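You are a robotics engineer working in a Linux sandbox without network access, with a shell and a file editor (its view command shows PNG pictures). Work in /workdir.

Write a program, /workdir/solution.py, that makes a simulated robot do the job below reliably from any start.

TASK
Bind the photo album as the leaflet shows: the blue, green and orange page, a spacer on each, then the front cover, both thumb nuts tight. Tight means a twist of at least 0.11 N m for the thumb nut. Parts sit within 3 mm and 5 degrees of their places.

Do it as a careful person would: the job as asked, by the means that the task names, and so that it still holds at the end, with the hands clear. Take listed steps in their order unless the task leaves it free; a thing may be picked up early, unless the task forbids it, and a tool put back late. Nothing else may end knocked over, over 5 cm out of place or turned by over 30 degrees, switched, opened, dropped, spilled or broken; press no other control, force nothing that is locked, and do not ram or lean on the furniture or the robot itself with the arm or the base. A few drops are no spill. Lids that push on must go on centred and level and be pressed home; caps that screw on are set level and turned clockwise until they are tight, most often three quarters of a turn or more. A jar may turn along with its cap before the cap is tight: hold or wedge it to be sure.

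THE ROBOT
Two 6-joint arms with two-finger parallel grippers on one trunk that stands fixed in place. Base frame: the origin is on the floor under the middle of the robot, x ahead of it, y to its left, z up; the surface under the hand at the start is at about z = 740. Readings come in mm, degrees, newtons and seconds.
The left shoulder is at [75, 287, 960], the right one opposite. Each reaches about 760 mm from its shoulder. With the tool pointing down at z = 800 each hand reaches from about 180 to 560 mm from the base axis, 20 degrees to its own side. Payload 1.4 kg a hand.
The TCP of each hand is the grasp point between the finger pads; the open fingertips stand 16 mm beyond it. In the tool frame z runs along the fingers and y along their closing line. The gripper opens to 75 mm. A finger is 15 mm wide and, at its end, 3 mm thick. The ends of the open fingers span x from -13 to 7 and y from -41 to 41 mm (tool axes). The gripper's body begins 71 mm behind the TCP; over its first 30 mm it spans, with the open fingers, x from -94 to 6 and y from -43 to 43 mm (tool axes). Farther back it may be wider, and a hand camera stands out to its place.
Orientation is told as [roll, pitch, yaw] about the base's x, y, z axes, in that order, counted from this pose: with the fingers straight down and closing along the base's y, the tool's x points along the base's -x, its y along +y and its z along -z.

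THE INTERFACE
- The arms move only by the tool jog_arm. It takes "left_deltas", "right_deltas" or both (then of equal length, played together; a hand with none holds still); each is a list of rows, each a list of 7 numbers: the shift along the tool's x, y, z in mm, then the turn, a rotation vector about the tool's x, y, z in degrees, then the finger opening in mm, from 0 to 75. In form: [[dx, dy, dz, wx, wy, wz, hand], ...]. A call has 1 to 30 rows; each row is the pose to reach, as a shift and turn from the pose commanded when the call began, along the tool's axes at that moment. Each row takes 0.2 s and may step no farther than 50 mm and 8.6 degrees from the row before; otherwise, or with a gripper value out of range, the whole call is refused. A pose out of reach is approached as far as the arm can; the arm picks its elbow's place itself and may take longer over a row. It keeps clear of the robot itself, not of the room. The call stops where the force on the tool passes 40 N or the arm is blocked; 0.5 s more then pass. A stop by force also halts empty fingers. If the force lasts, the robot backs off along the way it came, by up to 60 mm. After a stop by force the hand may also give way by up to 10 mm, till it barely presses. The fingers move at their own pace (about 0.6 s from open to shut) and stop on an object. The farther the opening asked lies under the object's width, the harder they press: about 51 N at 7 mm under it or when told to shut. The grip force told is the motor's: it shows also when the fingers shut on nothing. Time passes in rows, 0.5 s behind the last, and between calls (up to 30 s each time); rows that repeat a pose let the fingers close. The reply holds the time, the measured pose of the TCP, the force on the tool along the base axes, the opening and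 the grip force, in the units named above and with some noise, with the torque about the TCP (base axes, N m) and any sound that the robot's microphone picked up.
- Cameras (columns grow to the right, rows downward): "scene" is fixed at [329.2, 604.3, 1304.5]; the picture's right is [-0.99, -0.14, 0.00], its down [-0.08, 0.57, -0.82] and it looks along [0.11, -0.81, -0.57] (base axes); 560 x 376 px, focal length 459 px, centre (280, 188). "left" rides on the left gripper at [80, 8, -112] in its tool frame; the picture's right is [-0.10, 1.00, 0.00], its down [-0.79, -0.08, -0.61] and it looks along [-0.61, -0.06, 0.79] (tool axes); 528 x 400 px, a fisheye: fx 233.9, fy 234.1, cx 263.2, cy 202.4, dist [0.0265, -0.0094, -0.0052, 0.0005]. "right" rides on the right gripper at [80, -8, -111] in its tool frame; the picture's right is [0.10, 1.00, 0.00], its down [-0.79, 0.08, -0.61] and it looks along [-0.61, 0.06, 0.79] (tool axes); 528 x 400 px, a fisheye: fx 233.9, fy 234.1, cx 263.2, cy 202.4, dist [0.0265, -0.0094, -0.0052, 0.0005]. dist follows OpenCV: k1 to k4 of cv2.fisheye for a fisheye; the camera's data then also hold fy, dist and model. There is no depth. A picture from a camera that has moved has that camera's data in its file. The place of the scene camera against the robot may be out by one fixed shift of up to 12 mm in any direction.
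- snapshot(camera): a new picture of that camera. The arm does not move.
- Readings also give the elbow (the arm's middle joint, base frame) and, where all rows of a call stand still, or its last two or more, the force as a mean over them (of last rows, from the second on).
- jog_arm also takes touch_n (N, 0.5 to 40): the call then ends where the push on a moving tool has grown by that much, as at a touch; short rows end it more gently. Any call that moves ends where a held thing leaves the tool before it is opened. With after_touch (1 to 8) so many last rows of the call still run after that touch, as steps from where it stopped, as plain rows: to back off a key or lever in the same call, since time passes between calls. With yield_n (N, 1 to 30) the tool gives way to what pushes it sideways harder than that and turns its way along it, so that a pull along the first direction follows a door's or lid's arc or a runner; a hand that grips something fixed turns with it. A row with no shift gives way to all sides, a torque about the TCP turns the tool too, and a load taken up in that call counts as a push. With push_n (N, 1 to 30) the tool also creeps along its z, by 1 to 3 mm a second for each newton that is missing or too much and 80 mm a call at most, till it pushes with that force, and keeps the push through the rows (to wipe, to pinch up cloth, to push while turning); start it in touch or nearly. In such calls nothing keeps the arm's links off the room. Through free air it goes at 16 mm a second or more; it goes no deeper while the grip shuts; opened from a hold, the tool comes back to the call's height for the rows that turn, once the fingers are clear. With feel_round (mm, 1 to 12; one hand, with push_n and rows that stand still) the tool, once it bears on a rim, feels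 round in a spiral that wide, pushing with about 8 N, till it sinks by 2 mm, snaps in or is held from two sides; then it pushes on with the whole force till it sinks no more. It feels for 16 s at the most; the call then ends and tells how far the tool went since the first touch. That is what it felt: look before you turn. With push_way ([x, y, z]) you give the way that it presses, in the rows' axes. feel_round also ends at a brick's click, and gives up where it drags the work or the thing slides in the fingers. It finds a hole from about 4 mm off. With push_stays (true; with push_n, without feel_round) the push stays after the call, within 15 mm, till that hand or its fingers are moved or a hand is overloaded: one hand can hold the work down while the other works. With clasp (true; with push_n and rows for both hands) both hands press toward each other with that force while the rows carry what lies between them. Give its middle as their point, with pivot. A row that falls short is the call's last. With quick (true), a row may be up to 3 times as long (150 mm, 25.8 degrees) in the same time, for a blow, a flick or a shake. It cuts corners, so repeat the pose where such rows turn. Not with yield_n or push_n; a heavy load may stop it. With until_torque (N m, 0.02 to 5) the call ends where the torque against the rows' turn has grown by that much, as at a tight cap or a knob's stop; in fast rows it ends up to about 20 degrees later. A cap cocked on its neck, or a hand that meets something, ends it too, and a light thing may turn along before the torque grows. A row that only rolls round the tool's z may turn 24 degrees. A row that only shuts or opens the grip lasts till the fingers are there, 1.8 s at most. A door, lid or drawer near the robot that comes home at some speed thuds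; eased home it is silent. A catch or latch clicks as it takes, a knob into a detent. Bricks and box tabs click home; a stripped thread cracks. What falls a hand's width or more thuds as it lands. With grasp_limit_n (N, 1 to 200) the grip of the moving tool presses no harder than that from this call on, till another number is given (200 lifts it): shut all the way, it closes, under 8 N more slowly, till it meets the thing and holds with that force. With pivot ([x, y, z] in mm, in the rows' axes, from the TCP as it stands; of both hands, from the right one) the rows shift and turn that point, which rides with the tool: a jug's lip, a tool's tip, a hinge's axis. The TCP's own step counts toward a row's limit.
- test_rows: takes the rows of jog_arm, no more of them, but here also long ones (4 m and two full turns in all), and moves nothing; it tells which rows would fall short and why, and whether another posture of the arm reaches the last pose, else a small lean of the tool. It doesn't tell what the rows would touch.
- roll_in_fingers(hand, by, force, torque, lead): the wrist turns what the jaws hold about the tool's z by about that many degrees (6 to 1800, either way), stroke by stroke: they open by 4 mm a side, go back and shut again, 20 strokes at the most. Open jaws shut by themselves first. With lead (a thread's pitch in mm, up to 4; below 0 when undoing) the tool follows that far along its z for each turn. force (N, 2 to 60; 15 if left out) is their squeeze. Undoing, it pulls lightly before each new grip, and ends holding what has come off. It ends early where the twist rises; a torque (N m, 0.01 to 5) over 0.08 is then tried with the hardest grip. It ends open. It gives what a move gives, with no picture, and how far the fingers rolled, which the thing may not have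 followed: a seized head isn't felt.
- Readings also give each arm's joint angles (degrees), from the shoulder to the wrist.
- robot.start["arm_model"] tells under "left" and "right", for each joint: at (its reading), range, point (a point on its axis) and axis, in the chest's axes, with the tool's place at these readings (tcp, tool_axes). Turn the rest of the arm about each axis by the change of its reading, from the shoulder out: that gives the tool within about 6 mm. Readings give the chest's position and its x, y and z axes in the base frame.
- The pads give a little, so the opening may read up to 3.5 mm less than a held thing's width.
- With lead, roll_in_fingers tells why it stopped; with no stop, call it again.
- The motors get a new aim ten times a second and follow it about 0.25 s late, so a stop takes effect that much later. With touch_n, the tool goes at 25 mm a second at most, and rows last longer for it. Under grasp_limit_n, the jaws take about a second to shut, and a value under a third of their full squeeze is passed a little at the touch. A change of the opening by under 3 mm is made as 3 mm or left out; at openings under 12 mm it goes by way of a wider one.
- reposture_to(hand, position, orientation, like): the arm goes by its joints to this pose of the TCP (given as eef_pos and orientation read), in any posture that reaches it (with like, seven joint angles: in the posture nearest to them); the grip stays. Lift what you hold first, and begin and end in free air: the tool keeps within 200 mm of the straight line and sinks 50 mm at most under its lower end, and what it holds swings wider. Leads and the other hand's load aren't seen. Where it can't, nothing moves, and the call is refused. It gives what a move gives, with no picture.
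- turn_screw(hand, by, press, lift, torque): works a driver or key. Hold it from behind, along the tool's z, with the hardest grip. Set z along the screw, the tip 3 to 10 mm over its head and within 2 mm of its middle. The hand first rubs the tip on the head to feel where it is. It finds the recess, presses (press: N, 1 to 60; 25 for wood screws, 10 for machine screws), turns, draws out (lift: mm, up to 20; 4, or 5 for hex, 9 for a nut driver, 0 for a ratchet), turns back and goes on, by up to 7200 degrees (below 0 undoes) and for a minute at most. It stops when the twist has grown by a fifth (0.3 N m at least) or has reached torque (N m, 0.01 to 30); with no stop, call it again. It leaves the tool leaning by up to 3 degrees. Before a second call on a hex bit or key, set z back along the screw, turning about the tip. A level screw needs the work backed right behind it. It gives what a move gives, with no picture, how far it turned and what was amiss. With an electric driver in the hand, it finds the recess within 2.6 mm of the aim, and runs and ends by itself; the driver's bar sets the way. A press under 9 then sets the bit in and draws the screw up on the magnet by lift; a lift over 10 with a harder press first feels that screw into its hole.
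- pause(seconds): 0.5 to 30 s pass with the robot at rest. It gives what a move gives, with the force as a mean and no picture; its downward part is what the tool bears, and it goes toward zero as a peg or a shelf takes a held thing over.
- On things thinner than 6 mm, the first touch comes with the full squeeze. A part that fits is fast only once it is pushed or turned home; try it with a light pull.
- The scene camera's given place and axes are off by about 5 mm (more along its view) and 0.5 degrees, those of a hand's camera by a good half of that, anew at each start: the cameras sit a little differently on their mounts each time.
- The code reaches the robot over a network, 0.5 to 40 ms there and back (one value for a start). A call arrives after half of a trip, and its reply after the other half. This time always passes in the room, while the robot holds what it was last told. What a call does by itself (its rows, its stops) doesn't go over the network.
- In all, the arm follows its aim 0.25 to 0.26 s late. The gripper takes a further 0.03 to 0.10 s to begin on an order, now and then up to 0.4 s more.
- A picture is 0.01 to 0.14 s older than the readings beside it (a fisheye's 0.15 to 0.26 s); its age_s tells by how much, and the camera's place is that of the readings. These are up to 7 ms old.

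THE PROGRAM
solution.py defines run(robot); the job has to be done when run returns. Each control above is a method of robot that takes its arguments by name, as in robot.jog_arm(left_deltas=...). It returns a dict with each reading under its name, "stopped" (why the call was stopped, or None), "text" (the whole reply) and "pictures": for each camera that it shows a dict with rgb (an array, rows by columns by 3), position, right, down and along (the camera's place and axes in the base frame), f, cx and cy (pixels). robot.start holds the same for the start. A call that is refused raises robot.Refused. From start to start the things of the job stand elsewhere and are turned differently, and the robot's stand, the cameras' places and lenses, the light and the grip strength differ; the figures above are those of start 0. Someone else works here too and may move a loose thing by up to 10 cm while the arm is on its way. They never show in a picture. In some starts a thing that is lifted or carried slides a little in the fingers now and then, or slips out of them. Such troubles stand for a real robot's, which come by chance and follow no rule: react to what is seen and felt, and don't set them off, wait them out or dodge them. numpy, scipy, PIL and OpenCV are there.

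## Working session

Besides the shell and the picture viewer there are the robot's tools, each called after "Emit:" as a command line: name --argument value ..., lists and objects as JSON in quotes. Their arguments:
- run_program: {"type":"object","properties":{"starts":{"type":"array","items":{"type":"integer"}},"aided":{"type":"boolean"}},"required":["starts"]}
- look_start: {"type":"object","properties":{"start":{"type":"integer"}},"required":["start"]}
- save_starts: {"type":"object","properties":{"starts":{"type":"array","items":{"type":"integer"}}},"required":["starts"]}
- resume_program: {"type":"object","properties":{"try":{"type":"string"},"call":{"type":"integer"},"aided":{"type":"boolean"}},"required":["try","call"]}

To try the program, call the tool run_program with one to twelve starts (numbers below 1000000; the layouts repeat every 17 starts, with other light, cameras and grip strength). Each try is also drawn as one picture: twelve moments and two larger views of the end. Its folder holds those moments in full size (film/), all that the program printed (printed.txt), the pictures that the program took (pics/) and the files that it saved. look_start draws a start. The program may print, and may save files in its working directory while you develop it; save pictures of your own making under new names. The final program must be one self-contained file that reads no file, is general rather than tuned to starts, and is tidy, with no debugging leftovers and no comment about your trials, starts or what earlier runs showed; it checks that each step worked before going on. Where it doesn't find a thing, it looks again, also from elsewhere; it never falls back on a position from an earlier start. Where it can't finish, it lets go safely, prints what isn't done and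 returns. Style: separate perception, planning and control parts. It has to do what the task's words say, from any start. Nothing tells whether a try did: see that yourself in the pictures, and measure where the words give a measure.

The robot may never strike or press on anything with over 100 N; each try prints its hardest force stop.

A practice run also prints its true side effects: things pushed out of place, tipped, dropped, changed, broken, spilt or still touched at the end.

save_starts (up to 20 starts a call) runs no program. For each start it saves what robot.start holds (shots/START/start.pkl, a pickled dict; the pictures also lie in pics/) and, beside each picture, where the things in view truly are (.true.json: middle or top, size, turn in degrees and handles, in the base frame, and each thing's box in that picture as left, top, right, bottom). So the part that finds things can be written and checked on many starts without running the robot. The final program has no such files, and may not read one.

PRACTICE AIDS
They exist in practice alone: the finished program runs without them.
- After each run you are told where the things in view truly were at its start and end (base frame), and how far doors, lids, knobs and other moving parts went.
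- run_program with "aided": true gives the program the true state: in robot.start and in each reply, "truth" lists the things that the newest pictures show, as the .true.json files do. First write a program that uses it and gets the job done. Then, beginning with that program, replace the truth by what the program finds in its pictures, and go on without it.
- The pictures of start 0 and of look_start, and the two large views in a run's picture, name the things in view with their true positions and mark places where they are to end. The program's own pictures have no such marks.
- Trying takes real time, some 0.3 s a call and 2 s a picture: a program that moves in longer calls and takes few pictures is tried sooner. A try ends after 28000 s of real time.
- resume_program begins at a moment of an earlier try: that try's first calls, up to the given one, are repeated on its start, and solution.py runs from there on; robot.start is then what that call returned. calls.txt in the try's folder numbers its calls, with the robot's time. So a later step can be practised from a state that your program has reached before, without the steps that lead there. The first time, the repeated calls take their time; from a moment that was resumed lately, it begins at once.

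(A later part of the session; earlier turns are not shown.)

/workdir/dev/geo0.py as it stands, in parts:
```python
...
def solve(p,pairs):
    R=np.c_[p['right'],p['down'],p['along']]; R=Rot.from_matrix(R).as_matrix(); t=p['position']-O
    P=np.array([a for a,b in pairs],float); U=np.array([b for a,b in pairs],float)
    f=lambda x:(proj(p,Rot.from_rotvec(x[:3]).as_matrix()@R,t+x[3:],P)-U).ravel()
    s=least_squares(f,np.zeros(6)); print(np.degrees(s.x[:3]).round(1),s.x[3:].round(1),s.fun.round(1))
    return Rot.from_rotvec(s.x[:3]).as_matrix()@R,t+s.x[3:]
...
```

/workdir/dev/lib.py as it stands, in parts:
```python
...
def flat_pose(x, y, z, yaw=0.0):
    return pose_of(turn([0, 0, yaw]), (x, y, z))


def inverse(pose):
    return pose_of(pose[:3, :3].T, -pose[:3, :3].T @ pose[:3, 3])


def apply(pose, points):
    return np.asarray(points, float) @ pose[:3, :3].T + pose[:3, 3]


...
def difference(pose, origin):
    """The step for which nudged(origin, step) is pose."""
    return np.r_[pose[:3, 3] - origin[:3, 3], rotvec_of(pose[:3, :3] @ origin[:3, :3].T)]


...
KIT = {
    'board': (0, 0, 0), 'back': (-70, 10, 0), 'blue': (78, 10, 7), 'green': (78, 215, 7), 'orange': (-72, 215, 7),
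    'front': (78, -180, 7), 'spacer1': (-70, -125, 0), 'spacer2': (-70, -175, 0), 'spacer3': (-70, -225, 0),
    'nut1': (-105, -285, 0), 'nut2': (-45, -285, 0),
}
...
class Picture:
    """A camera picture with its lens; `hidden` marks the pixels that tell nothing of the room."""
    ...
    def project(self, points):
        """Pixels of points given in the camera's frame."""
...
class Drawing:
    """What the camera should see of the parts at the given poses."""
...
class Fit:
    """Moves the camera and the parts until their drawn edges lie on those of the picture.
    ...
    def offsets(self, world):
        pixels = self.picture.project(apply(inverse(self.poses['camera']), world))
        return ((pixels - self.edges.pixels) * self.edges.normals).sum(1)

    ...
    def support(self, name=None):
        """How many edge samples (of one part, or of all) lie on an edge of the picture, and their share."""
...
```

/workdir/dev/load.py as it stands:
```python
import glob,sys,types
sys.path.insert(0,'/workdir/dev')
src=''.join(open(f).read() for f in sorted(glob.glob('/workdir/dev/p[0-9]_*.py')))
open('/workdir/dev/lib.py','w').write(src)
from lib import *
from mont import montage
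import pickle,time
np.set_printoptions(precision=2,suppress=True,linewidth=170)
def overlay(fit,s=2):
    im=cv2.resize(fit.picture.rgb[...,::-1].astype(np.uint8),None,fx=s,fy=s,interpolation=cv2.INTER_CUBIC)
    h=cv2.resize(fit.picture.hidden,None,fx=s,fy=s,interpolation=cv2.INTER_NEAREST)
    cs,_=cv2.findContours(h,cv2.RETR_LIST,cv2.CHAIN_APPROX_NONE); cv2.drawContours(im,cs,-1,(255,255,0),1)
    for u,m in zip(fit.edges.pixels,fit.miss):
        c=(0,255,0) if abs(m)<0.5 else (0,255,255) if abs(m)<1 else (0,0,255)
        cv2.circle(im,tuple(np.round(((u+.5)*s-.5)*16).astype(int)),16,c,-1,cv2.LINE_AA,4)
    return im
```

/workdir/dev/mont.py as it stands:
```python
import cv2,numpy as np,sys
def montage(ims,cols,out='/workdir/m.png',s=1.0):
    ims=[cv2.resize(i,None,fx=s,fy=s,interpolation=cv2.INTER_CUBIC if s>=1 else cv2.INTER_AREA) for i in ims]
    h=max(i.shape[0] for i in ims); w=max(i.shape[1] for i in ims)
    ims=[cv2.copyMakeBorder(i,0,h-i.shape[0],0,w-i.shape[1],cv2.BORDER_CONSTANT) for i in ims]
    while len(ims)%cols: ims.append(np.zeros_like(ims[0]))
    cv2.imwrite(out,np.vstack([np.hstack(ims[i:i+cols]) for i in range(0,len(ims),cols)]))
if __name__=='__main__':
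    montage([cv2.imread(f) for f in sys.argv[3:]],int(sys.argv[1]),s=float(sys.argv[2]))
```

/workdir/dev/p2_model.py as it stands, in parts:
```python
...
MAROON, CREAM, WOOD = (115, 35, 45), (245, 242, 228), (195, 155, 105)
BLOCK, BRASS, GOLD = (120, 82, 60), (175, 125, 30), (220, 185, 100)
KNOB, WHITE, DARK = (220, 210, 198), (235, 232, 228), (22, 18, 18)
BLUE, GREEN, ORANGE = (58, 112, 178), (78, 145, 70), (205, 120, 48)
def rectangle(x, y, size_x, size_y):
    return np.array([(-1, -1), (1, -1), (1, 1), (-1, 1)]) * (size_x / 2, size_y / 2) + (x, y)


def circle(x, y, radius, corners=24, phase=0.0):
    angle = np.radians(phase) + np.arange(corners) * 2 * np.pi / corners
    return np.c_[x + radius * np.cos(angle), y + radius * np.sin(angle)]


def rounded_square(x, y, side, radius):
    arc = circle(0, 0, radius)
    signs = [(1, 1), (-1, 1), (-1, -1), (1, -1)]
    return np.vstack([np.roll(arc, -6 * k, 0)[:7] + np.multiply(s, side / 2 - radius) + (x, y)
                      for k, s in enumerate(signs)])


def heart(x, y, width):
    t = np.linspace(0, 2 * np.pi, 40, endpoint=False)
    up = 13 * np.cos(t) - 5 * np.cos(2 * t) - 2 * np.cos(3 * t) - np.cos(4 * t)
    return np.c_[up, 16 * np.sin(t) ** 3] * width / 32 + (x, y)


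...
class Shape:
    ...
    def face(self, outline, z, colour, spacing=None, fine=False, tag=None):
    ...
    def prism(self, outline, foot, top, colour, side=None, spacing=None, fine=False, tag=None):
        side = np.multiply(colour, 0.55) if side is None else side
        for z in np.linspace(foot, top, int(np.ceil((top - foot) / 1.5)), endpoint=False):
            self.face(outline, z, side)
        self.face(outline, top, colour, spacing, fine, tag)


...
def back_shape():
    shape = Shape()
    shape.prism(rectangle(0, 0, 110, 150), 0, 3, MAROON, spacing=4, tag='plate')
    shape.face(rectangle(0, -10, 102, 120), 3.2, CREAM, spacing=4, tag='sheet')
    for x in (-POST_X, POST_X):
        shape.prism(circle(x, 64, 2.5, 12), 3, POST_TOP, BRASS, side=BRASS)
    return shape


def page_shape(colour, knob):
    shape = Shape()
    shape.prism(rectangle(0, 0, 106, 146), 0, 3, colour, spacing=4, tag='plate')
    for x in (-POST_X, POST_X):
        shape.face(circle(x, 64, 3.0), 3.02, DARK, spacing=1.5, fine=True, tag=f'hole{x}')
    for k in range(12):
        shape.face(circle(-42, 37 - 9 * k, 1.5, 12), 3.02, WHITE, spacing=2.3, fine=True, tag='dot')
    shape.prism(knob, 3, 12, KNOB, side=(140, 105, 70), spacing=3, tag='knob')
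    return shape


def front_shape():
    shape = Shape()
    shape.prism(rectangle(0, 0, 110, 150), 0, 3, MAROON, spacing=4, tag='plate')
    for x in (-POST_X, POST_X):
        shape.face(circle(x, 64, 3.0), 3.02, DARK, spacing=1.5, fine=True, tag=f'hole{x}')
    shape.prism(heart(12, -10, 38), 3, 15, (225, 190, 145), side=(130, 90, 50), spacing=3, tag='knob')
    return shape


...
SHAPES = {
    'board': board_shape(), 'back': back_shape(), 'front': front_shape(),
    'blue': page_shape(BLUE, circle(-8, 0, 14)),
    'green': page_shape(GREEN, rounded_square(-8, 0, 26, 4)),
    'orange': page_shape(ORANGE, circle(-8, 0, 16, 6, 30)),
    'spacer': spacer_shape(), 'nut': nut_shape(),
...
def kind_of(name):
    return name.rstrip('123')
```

View /workdir/m.png

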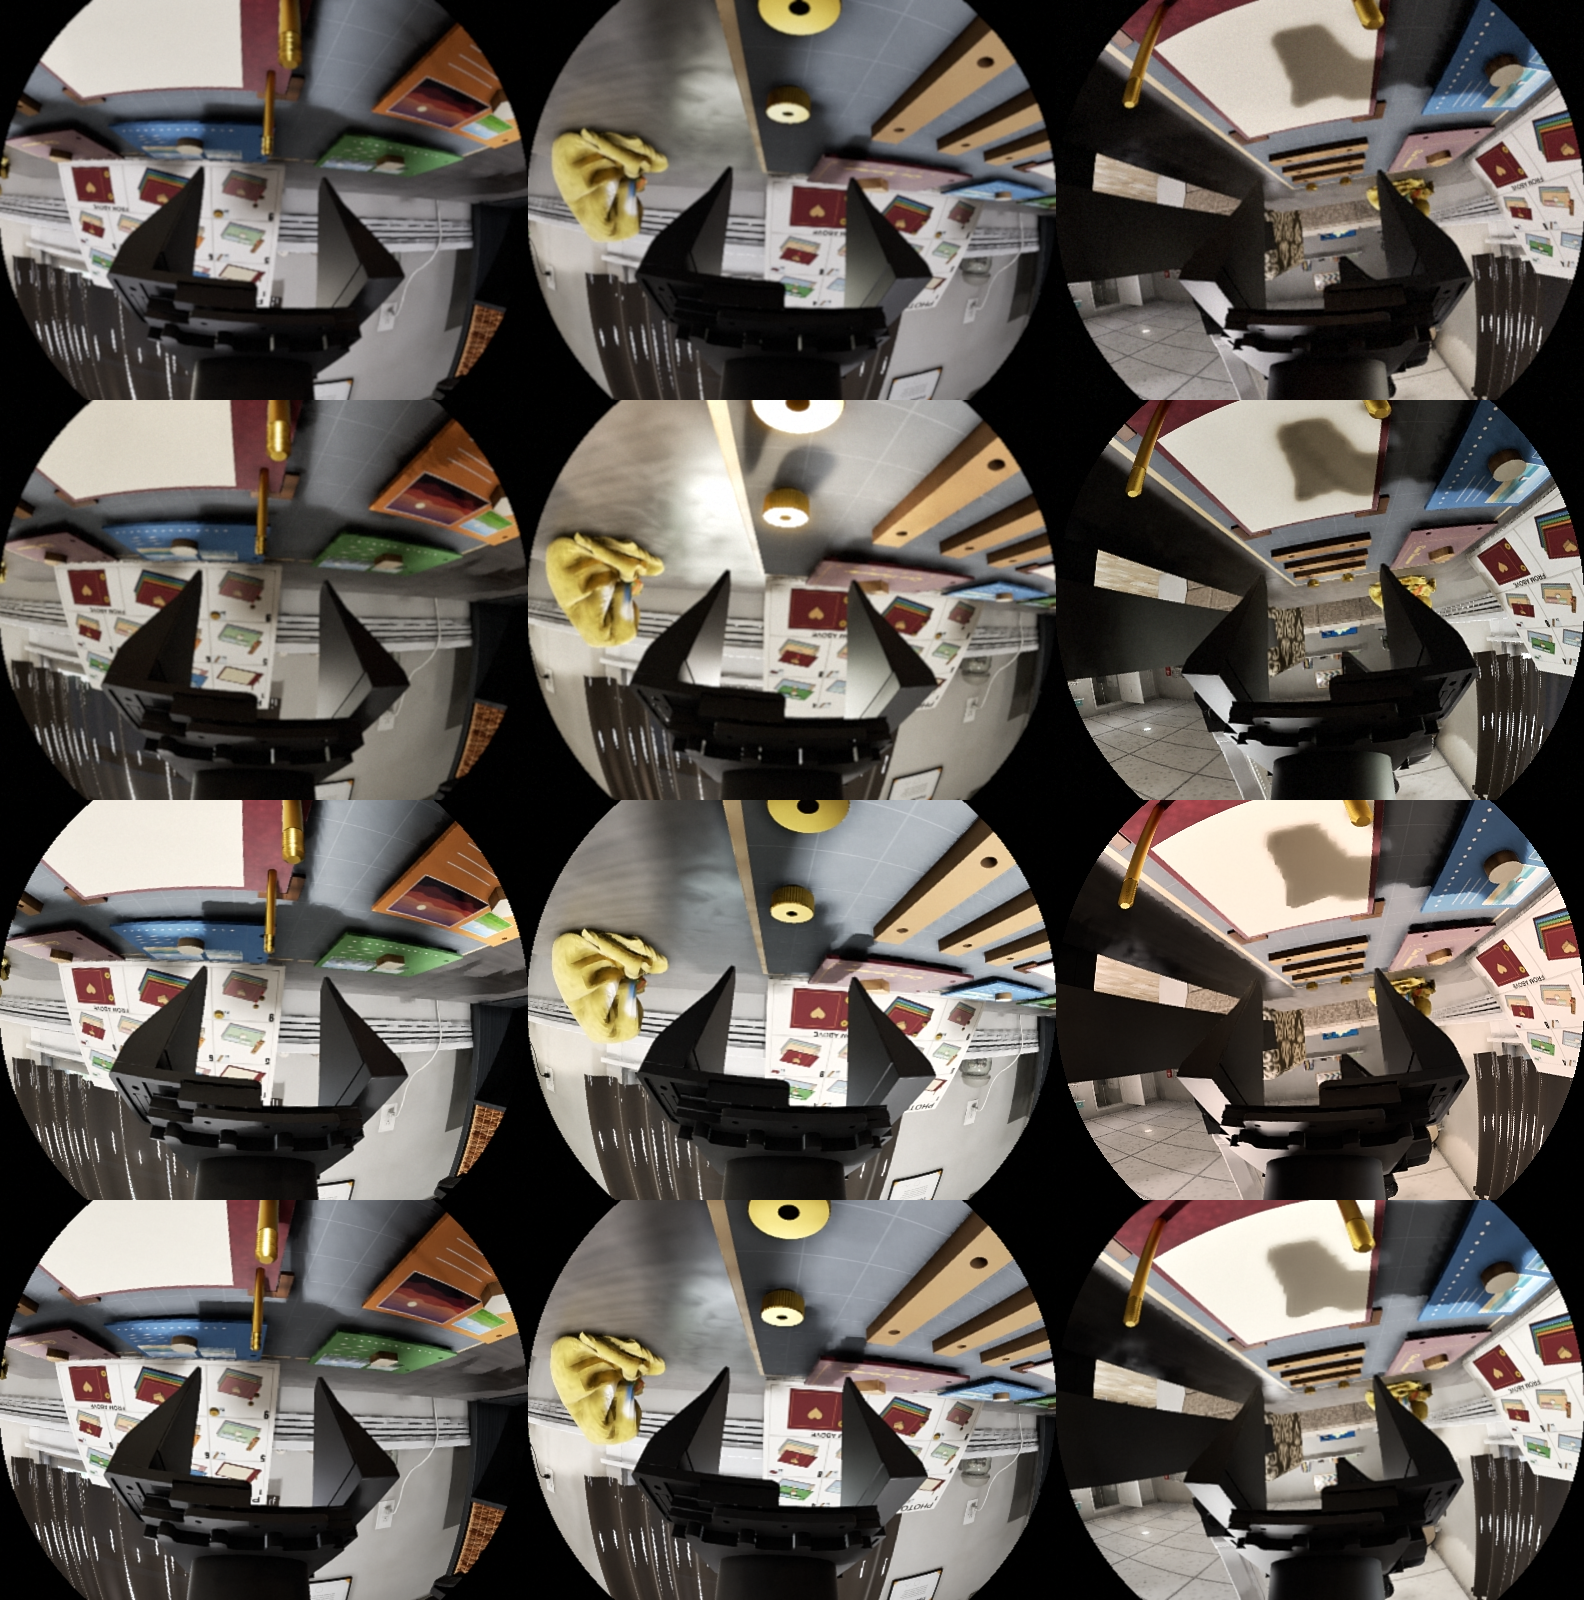

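```bash
cd /workdir; cat >> dev/load.py <<'E'
def crude_mask(pic,op=75):
    d=(75-op)*0.78
    cv2.fillPoly(pic.hidden,[np.array([(90+d,275),(192+d,160),(214+d,160),(214+d,270),(312-d,275),(312-d,160),(336-d,160),(430-d,275),(440,400),(90,400)]).astype(np.int32)],1)
def ortho(pic,cam,pose,x0,x1,y0,y1,z,res):
    X,Y=np.meshgrid(np.arange(x1,x0,-res),np.arange(y1,y0,-res),indexing='ij')
    u=pic.project(apply(inverse(cam)@pose,np.stack([X,Y,X*0+z],-1))).astype(np.float32)
    return cv2.remap(pic.rgb[...,::-1].astype(np.uint8),u[...,0],u[...,1],cv2.INTER_CUBIC)
def ticks(im,x0,x1,y0,y1,res,every=10):
    im=im.copy()
    for x in np.arange(np.ceil(x0/every)*every,x1,every):
        for y in np.arange(np.ceil(y0/every)*every,y1,every):
            cv2.drawMarker(im,(round((y1-y)/res),round((x1-x)/res)),(255,0,255) if x==0 or y==0 else (255,255,0),cv2.MARKER_CROSS,4)
    return im
E
cat > dev/t3.py <<'E'
from load import *
D=[]
for s in (2,19,36,53):
    L=pickle.load(open(f'/workdir/runs/004_start{s}/log.pkl','rb'))
    B=flat_pose(384,-30,749)
    poses={n:B@flat_pose(*v) for n,v in KIT.items()}
    for i,(tag,c,p,r) in enumerate(L[1:]):
        pic=Picture(p); crude_mask(pic,r[c+'_opening'])
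        f=Fit(pic,pic.told_pose,poses,{'camera':np.r_[15,15,15,4,4,4.]},((40,4.),)+Fit.COARSE)
        if s==19 or f.support()[1]<0.4: print(s,i,c,tag,difference(f.camera,pic.told_pose),f.support()[0],round(f.support()[1],2))
        D.append(dict(s=s,i=i,tag=tag,c=c,p=p,r=r,cam=f.camera,B=B))
pickle.dump(D,open('/workdir/dev/D.pkl','wb'))
ims=[]
for name,i,z in (('blue',7,3),('green',19,3),('orange',16,3),('front',9,3),('front',10,15),('back',4,3)):
    d=[d for d in D if d['s']==36 and d['i']==i][0]
    box=(-70,70,-90,90)
    ims.append(ticks(ortho(Picture(d['p']),d['cam'],poses[name],*box,z,0.28),*box,0.28))
montage(ims,3)
E
python3 dev/t3.py
```

```text
19 0 right fing75 [-1.    4.12 -7.83  0.59 -1.02 -1.23] 929 0.8
19 1 right fing40 [-0.99  4.3  -7.81  0.6  -1.08 -1.24] 993 0.77
19 2 right fing20 [-1.7   4.41 -7.98  0.58 -1.19 -1.16] 1051 0.78
19 3 right fing0 [-1.4   4.87 -8.03  0.6  -1.22 -1.21] 1102 0.76
19 4 right back [-1.35  5.25 -7.41  0.46 -1.08 -1.04] 1154 0.77
19 5 right postside [ 1.06  7.2  -4.52  1.09 -1.1  -0.89] 455 0.52
19 6 right posts [-0.73  7.1  -6.95  0.71 -1.07 -1.  ] 712 0.61
19 7 right blue [ 5.12  7.24 -3.43  0.37  0.72 -1.24] 273 0.4
19 8 right blue [-1.15  5.4  -5.72  0.92 -1.43 -1.27] 455 0.59
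19 9 right front [-2.51  2.42 -7.82  0.52 -1.72 -0.95] 399 0.64
19 10 right front [-0.24 -0.92 -4.77  0.17 -1.5  -0.89] 590 0.87
19 11 right front [-5.66  2.15 -6.45  0.53 -1.12 -1.22] 606 0.87
19 12 right spacers [-1.51  3.05 -7.34  0.41 -1.69 -0.97] 844 0.75
19 13 right nuts [ 1.42 -2.38 -4.26  0.19 -1.45 -0.84] 403 0.76
19 14 right nuts [-1.22  1.78 -6.66  0.17 -1.88 -1.48] 737 0.75
19 15 right nutside [ 3.35  2.29 -0.9   0.92 -1.67 -0.4 ] 486 0.65
19 16 left orange [ 2.15  5.69  2.2   0.41 -0.57 -5.67] 846 0.7
19 17 left orange [10.59 -6.01  2.59 -0.01  0.18 -5.48] 367 0.57
19 18 left orange [-7.8   1.62  2.52  0.39 -0.01 -5.77] 353 0.64
19 19 left green [ 3.79  6.18  1.9   0.27 -0.06 -5.4 ] 447 0.57
19 20 left green [ 9.95 -5.48  1.63 -0.3   0.17 -5.53] 352 0.62
19 21 left blue [11.06 -3.85  1.56  0.87 -0.79 -5.46] 404 0.62
19 22 left back [11.71 -6.72  0.74  0.12  0.49 -5.6 ] 525 0.68
19 23 left postside [ 9.62 -1.4   2.71  0.55 -3.86 -3.96] 787 0.75
19 24 left fing75 [ 3.53  7.18 -0.25  0.56 -0.36 -5.57] 901 0.75
19 25 left fing40 [ 3.59  7.39 -0.38  0.68 -0.39 -5.55] 944 0.73
19 26 left fing20 [ 3.53  7.04 -0.51  0.62 -0.43 -5.51] 975 0.72
19 27 left fing0 [ 3.63  7.43 -0.2   0.67 -0.4  -5.54] 993 0.69
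36 21 left blue [-2.55 13.95 -6.54 -3.71 -5.49 -3.49] 202 0.27
53 21 left blue [ 8.36 12.2  -2.21 -0.94 -2.34 -4.96] 210 0.32
```

View /workdir/m.png

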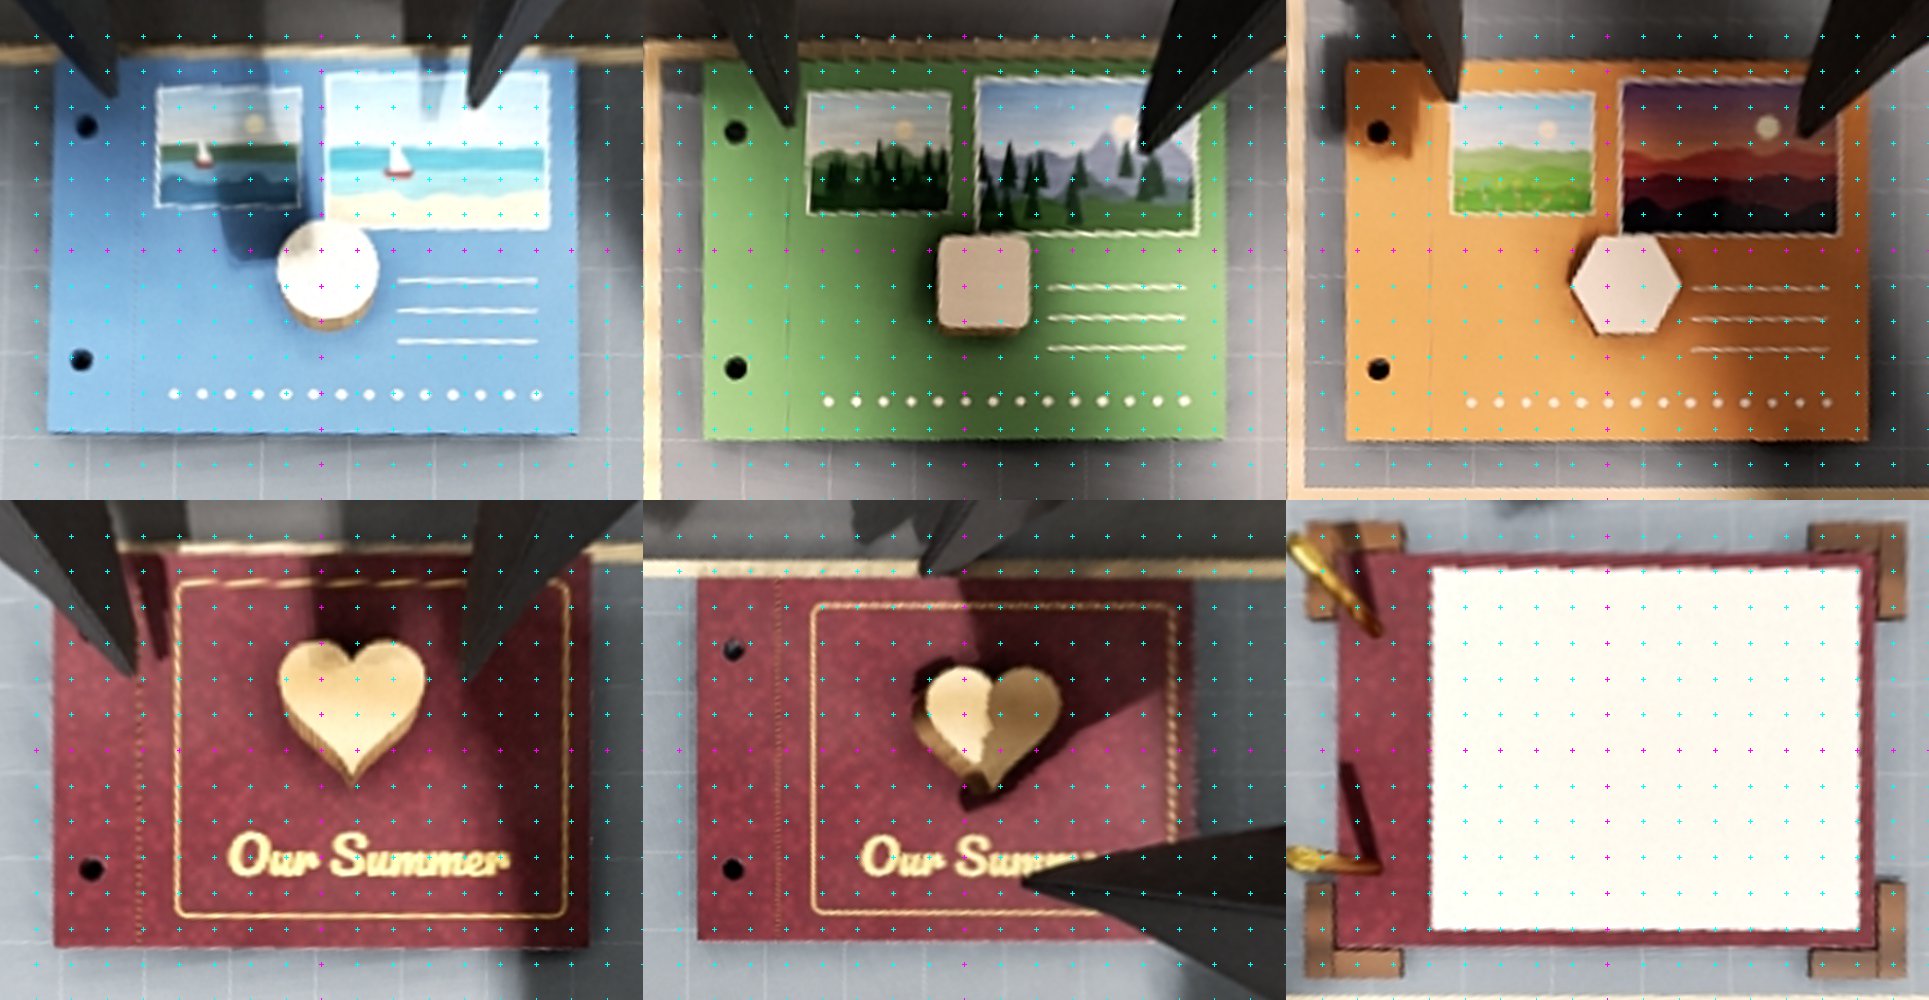

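```bash
cd /workdir; python3 - <<'E'
s=open('dev/p2_model.py').read()
s=s.replace("""    for k in range(12):
        shape.face(circle(-42, 37 - 9 * k, 1.5, 12), 3.02, WHITE, spacing=2.3, fine=True, tag='dot')
""","""    for y in np.linspace(38.1, -61.6, 14):
        shape.face(circle(-42.4, y, 1.4, 12), 3.02, WHITE, spacing=2.2, fine=True, tag='dot')
    for x in (-10.4, -19.0, -27.6):
        shape.face(rectangle(x, -42.5, 1.0, 39), 3.02, WHITE, spacing=8, fine=True, tag='line')
    for x, y, size_x, size_y, tint in ((27.3, 24, 34.4, 40.3, photos[0]), (26.3, -34.4, 44.7, 63, photos[1])):
        shape.face(rectangle(x, y, size_x, size_y), 3.02, WHITE, spacing=6, fine=True, tag=f'photo{y}')
        shape.face(rectangle(x, y, size_x - 2, size_y - 2), 3.04, tint)
""").replace("def page_shape(colour, knob)","def page_shape(colour, photos, knob)")
s=s.replace("page_shape(BLUE, circle(-8, 0, 14))","page_shape(BLUE, ((90, 120, 135), (160, 200, 215)), circle(-10, -5, 13.5))")
s=s.replace("page_shape(GREEN, rounded_square(-8, 0, 26, 4))","page_shape(GREEN, ((80, 95, 80), (100, 125, 125)), rounded_square(-10, -5, 25, 4))")
s=s.replace("page_shape(ORANGE, circle(-8, 0, 16, 6, 30))","page_shape(ORANGE, ((130, 170, 110), (95, 45, 55)), circle(-10, -5, 15, 6, 30))")
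s=s.replace("    shape.prism(heart(12, -10, 38)","""    shape.face(rectangle(0.5, -14.2, 95, 109.5), 3.02, GOLD, spacing=4, fine=True, tag='frame')
    shape.face(rectangle(0.5, -14.2, 93, 107.5), 3.04, MAROON)
    shape.prism(heart(9.5, -7, 38)""")
s=s.replace("rectangle(0, -10, 102, 120)","rectangle(0.3, -10.8, 101.4, 120)")
open('dev/p2_model.py','w').write(s)
E
cat > dev/ba.py <<'E'
from load import *
D=pickle.load(open('/workdir/dev/D.pkl','rb'))
keys=[]; rows=[]
def col(k):
    if k not in keys: keys.append(k)
    return keys.index(k)
N=400; H=np.zeros((N,N)); g=np.zeros(N); stat={}
lens=len(sys.argv)>1
for d in D:
    if 'side' in d['tag'] or d['tag'] in('fing40','fing20'): continue
    pic=Picture(d['p']); crude_mask(pic,d['r'][d['c']+'_opening'])
    poses={n:d['B']@flat_pose(*v) for n,v in KIT.items()}
    f=Fit(pic,d['cam'],poses,{'camera':np.r_[15,15,15,4,4,4.]},Fit.COARSE)
    d['cam']=f.camera
    if f.support()[1]<0.5: print('skip',d['s'],d['i'],f.support()); continue
    e=f.edges; f.poses['camera']=f.camera
    world=np.zeros_like(e.points)
    for k,n in enumerate(e.names): world[e.owner==k]=apply(poses[n],e.points[e.owner==k])
    now=f.offsets(world); G=np.stack([(f.offsets(world+0.01*a)-now)/0.01 for a in np.eye(3)],1)
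    Jc=-np.c_[G,np.radians(np.cross(world-f.camera[:3,3],G))]
    J=np.zeros((len(now),N))
    for i in range(len(now)):
        kind=kind_of(e.names[e.owner[i]]); sh=SHAPES[kind]; fi=sh.face_of[e.index[i]]; tag=sh.tags[fi]
        t=sh.tangents[e.index[i]]; n=np.array([t[1],-t[0]])
        o=sh.faces[fi][:,:2]; n*=np.sign(np.sum(o[:,0]*np.roll(o[:,1],-1)-o[:,1]*np.roll(o[:,0],-1)))
        if kind in('blue','green','orange') and tag!='knob': kind='page'
        if tag.startswith('block'):
            sg=np.sign(e.points[i,:2]-(-70,10)); c=col((kind,'block'))*5; J[i,c:c+3]=G[i]*np.r_[sg,1]
        else:
            c=col((kind,tag))*5; J[i,c:c+3]=G[i]
        J[i,c+3]=(G[i,:2]@n)*n[0]**2; J[i,c+4]=(G[i,:2]@n)*n[1]**2
        stat.setdefault(keys[c//5],[]).append(f.miss[i])
    if lens:
        c=col(('lens',f"{d['s']}{d['c']}"))*5; v=e.pixels-pic.centre; rr=(v*e.normals).sum(1)
        J[:,c]=rr/100; J[:,c+1]=e.normals[:,0]; J[:,c+2]=e.normals[:,1]; J[:,c+3]=rr/100*(np.linalg.norm(v,axis=1)/234)**2
    w=np.where(np.abs(f.miss)<3,1/(1+(f.miss/1.0)**2)**2,0); m=np.where(w>0,f.miss,0)
    A=np.linalg.solve(Jc.T@(Jc*w[:,None]),(Jc*w[:,None]).T)
    J=J-Jc@(A@J); m=m-Jc@(A@m)
    H+=J.T@(J*w[:,None]); g+=J.T@(w*m)
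pr=np.full(N,1/1.0**2)
for k in (('board','slab'),('spacer','plate'),('page','plate')):
    c=keys.index(k)*5; pr[c:c+2]=1e3
c=keys.index(('board','mat'))*5; pr[c+2]=1e5
c=keys.index(('board','slab'))*5; pr[c+4]=3e3
x=np.linalg.solve(H+np.diag(pr),g); sd=np.sqrt(np.diag(np.linalg.inv(H+np.diag(pr))))*0.4
for i,k in sorted(enumerate(keys),key=lambda a:a[1]):
    m=np.array(stat.get(k,[0]))
    print(f'{k[0]:7}{k[1]:11}',x[5*i:5*i+5],'sd',sd[5*i:5*i+5].max().round(2),len(m),'in',(np.abs(m)<1).mean().round(2),'none',(m==99).mean().round(2))
pickle.dump(D,open('/workdir/dev/D.pkl','wb'))
E
python3 dev/ba.py lens
```

```text
skip 36 21 (271, np.float64(0.31957547169811323))
back   plate       [ 0.06  0.14  0.01 -0.18 -0.13] sd 0.02 5177 in 0.77 none 0.07
back   sheet       [-0.25 -0.18  0.66 -0.41 -0.63] sd 0.03 4299 in 0.79 none 0.01
blue   knob        [-1.53  0.84 -0.25 -0.01 -0.4 ] sd 0.09 744 in 0.4 none 0.23
board  block       [0.09 0.13 0.01 0.04 0.01] sd 0.03 3544 in 0.7 none 0.11
board  mat         [ 0.06  0.06 -0.   -0.11 -0.07] sd 0.02 6703 in 0.97 none 0.02
board  slab        [-0.02 -0.09 -0.25 -0.05 -0.02] sd 0.02 8428 in 0.95 none 0.04
front  frame       [-0.66  0.52  1.03 -0.95 -0.5 ] sd 0.05 1833 in 0.66 none 0.02
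front  hole-33.0   [-0.18 -0.02  0.81 -0.04 -0.03] sd 0.05 491 in 0.93 none 0.03
front  hole33.0    [-0.13 -0.08  0.81  0.01 -0.04] sd 0.07 404 in 0.92 none 0.02
front  knob        [-0.71 -0.76 -0.09  0.25  0.02] sd 0.05 1451 in 0.61 none 0.13
front  plate       [ 0.14  0.05 -0.39 -0.08  0.11] sd 0.04 4905 in 0.45 none 0.43
green  knob        [-1.13  0.81 -0.38 -0.15 -0.35] sd 0.08 1022 in 0.5 none 0.09
lens   19left      [ 0.49 -0.08  0.25 -0.25  0.  ] sd 0.4 1 in 1.0 none 0.0
lens   19right     [ 0.19  1.15  0.3  -0.06  0.  ] sd 0.4 1 in 1.0 none 0.0
lens   2left       [ 0.44 -0.04  0.14 -0.23  0.  ] sd 0.4 1 in 1.0 none 0.0
lens   2right      [ 0.14  0.79  0.18 -0.04  0.  ] sd 0.4 1 in 1.0 none 0.0
lens   36left      [ 0.6  -0.27  0.15 -0.33  0.  ] sd 0.4 1 in 1.0 none 0.0
lens   36right     [ 0.25  0.76  0.16 -0.1   0.  ] sd 0.4 1 in 1.0 none 0.0
lens   53left      [ 0.42 -0.04  0.18 -0.21  0.  ] sd 0.4 1 in 1.0 none 0.0
lens   53right     [ 0.28  0.74  0.2  -0.11  0.  ] sd 0.4 1 in 1.0 none 0.0
nut    hole        [-0.   -0.   -0.11 -0.12 -0.16] sd 0.04 724 in 1.0 none 0.0
nut    plate       [ 0.07 -0.12 -0.45 -0.17 -0.18] sd 0.04 1421 in 0.68 none 0.2
orange knob        [-1.04  0.48 -0.09  0.4  -0.36] sd 0.07 1320 in 0.44 none 0.17
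page   dot         [-0.17  0.08  0.24 -0.02 -0.02] sd 0.02 6755 in 0.95 none 0.04
page   hole-33.0   [-0.1   0.05 -0.03 -0.06 -0.04] sd 0.03 1348 in 0.97 none 0.03
page   hole33.0    [ 0.03  0.05 -0.09 -0.04 -0.05] sd 0.03 1394 in 0.96 none 0.03
page   line        [-0.19  0.11  0.22 -0.   -0.27] sd 0.03 3895 in 0.95 none 0.03
page   photo-34.4  [-0.31  0.24  0.17 -0.25 -0.34] sd 0.03 2161 in 0.83 none 0.02
page   photo24     [-0.76  0.01  0.09 -0.11 -0.1 ] sd 0.04 1510 in 0.62 none 0.08
page   plate       [ 0.05  0.   -0.77  0.58  0.48] sd 0.02 13836 in 0.45 none 0.28
spacer hole-33.0   [-0.08 -0.03 -0.22 -0.08 -0.06] sd 0.03 1327 in 1.0 none 0.0
spacer hole33.0    [-0.07 -0.04 -0.19 -0.05 -0.03] sd 0.03 1442 in 1.0 none 0.0
spacer plate       [-0.01  0.   -0.33 -0.07 -0.03] sd 0.02 9784 in 0.96 none 0.03
```

```bash
cd /workdir; cat > dev/t4.py <<'E'
from load import *
D=pickle.load(open('/workdir/dev/D.pkl','rb'))
ims=[]
for s,i in ((2,19),(19,9),(53,8)):
    d=[d for d in D if d['s']==s and d['i']==i][0]
    pic=Picture(d['p']); crude_mask(pic)
    poses={n:d['B']@flat_pose(*v) for n,v in KIT.items()}
    f=Fit(pic,d['cam'],poses,{'camera':np.r_[15,15,15,4,4,4.]},Fit.FINE)
    dr=cv2.GaussianBlur(Drawing(pic,f.camera,poses).rgb,(0,0),1.0)
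    up=lambda a:cv2.resize(a[...,::-1].astype(np.uint8),None,fx=3,fy=3,interpolation=cv2.INTER_CUBIC)
    for a in (overlay(f,3),up(dr)): ims.append(a[60:560,360:1300])
montage(ims,2)
E
python3 dev/t4.py
```

```text
(no output)
```

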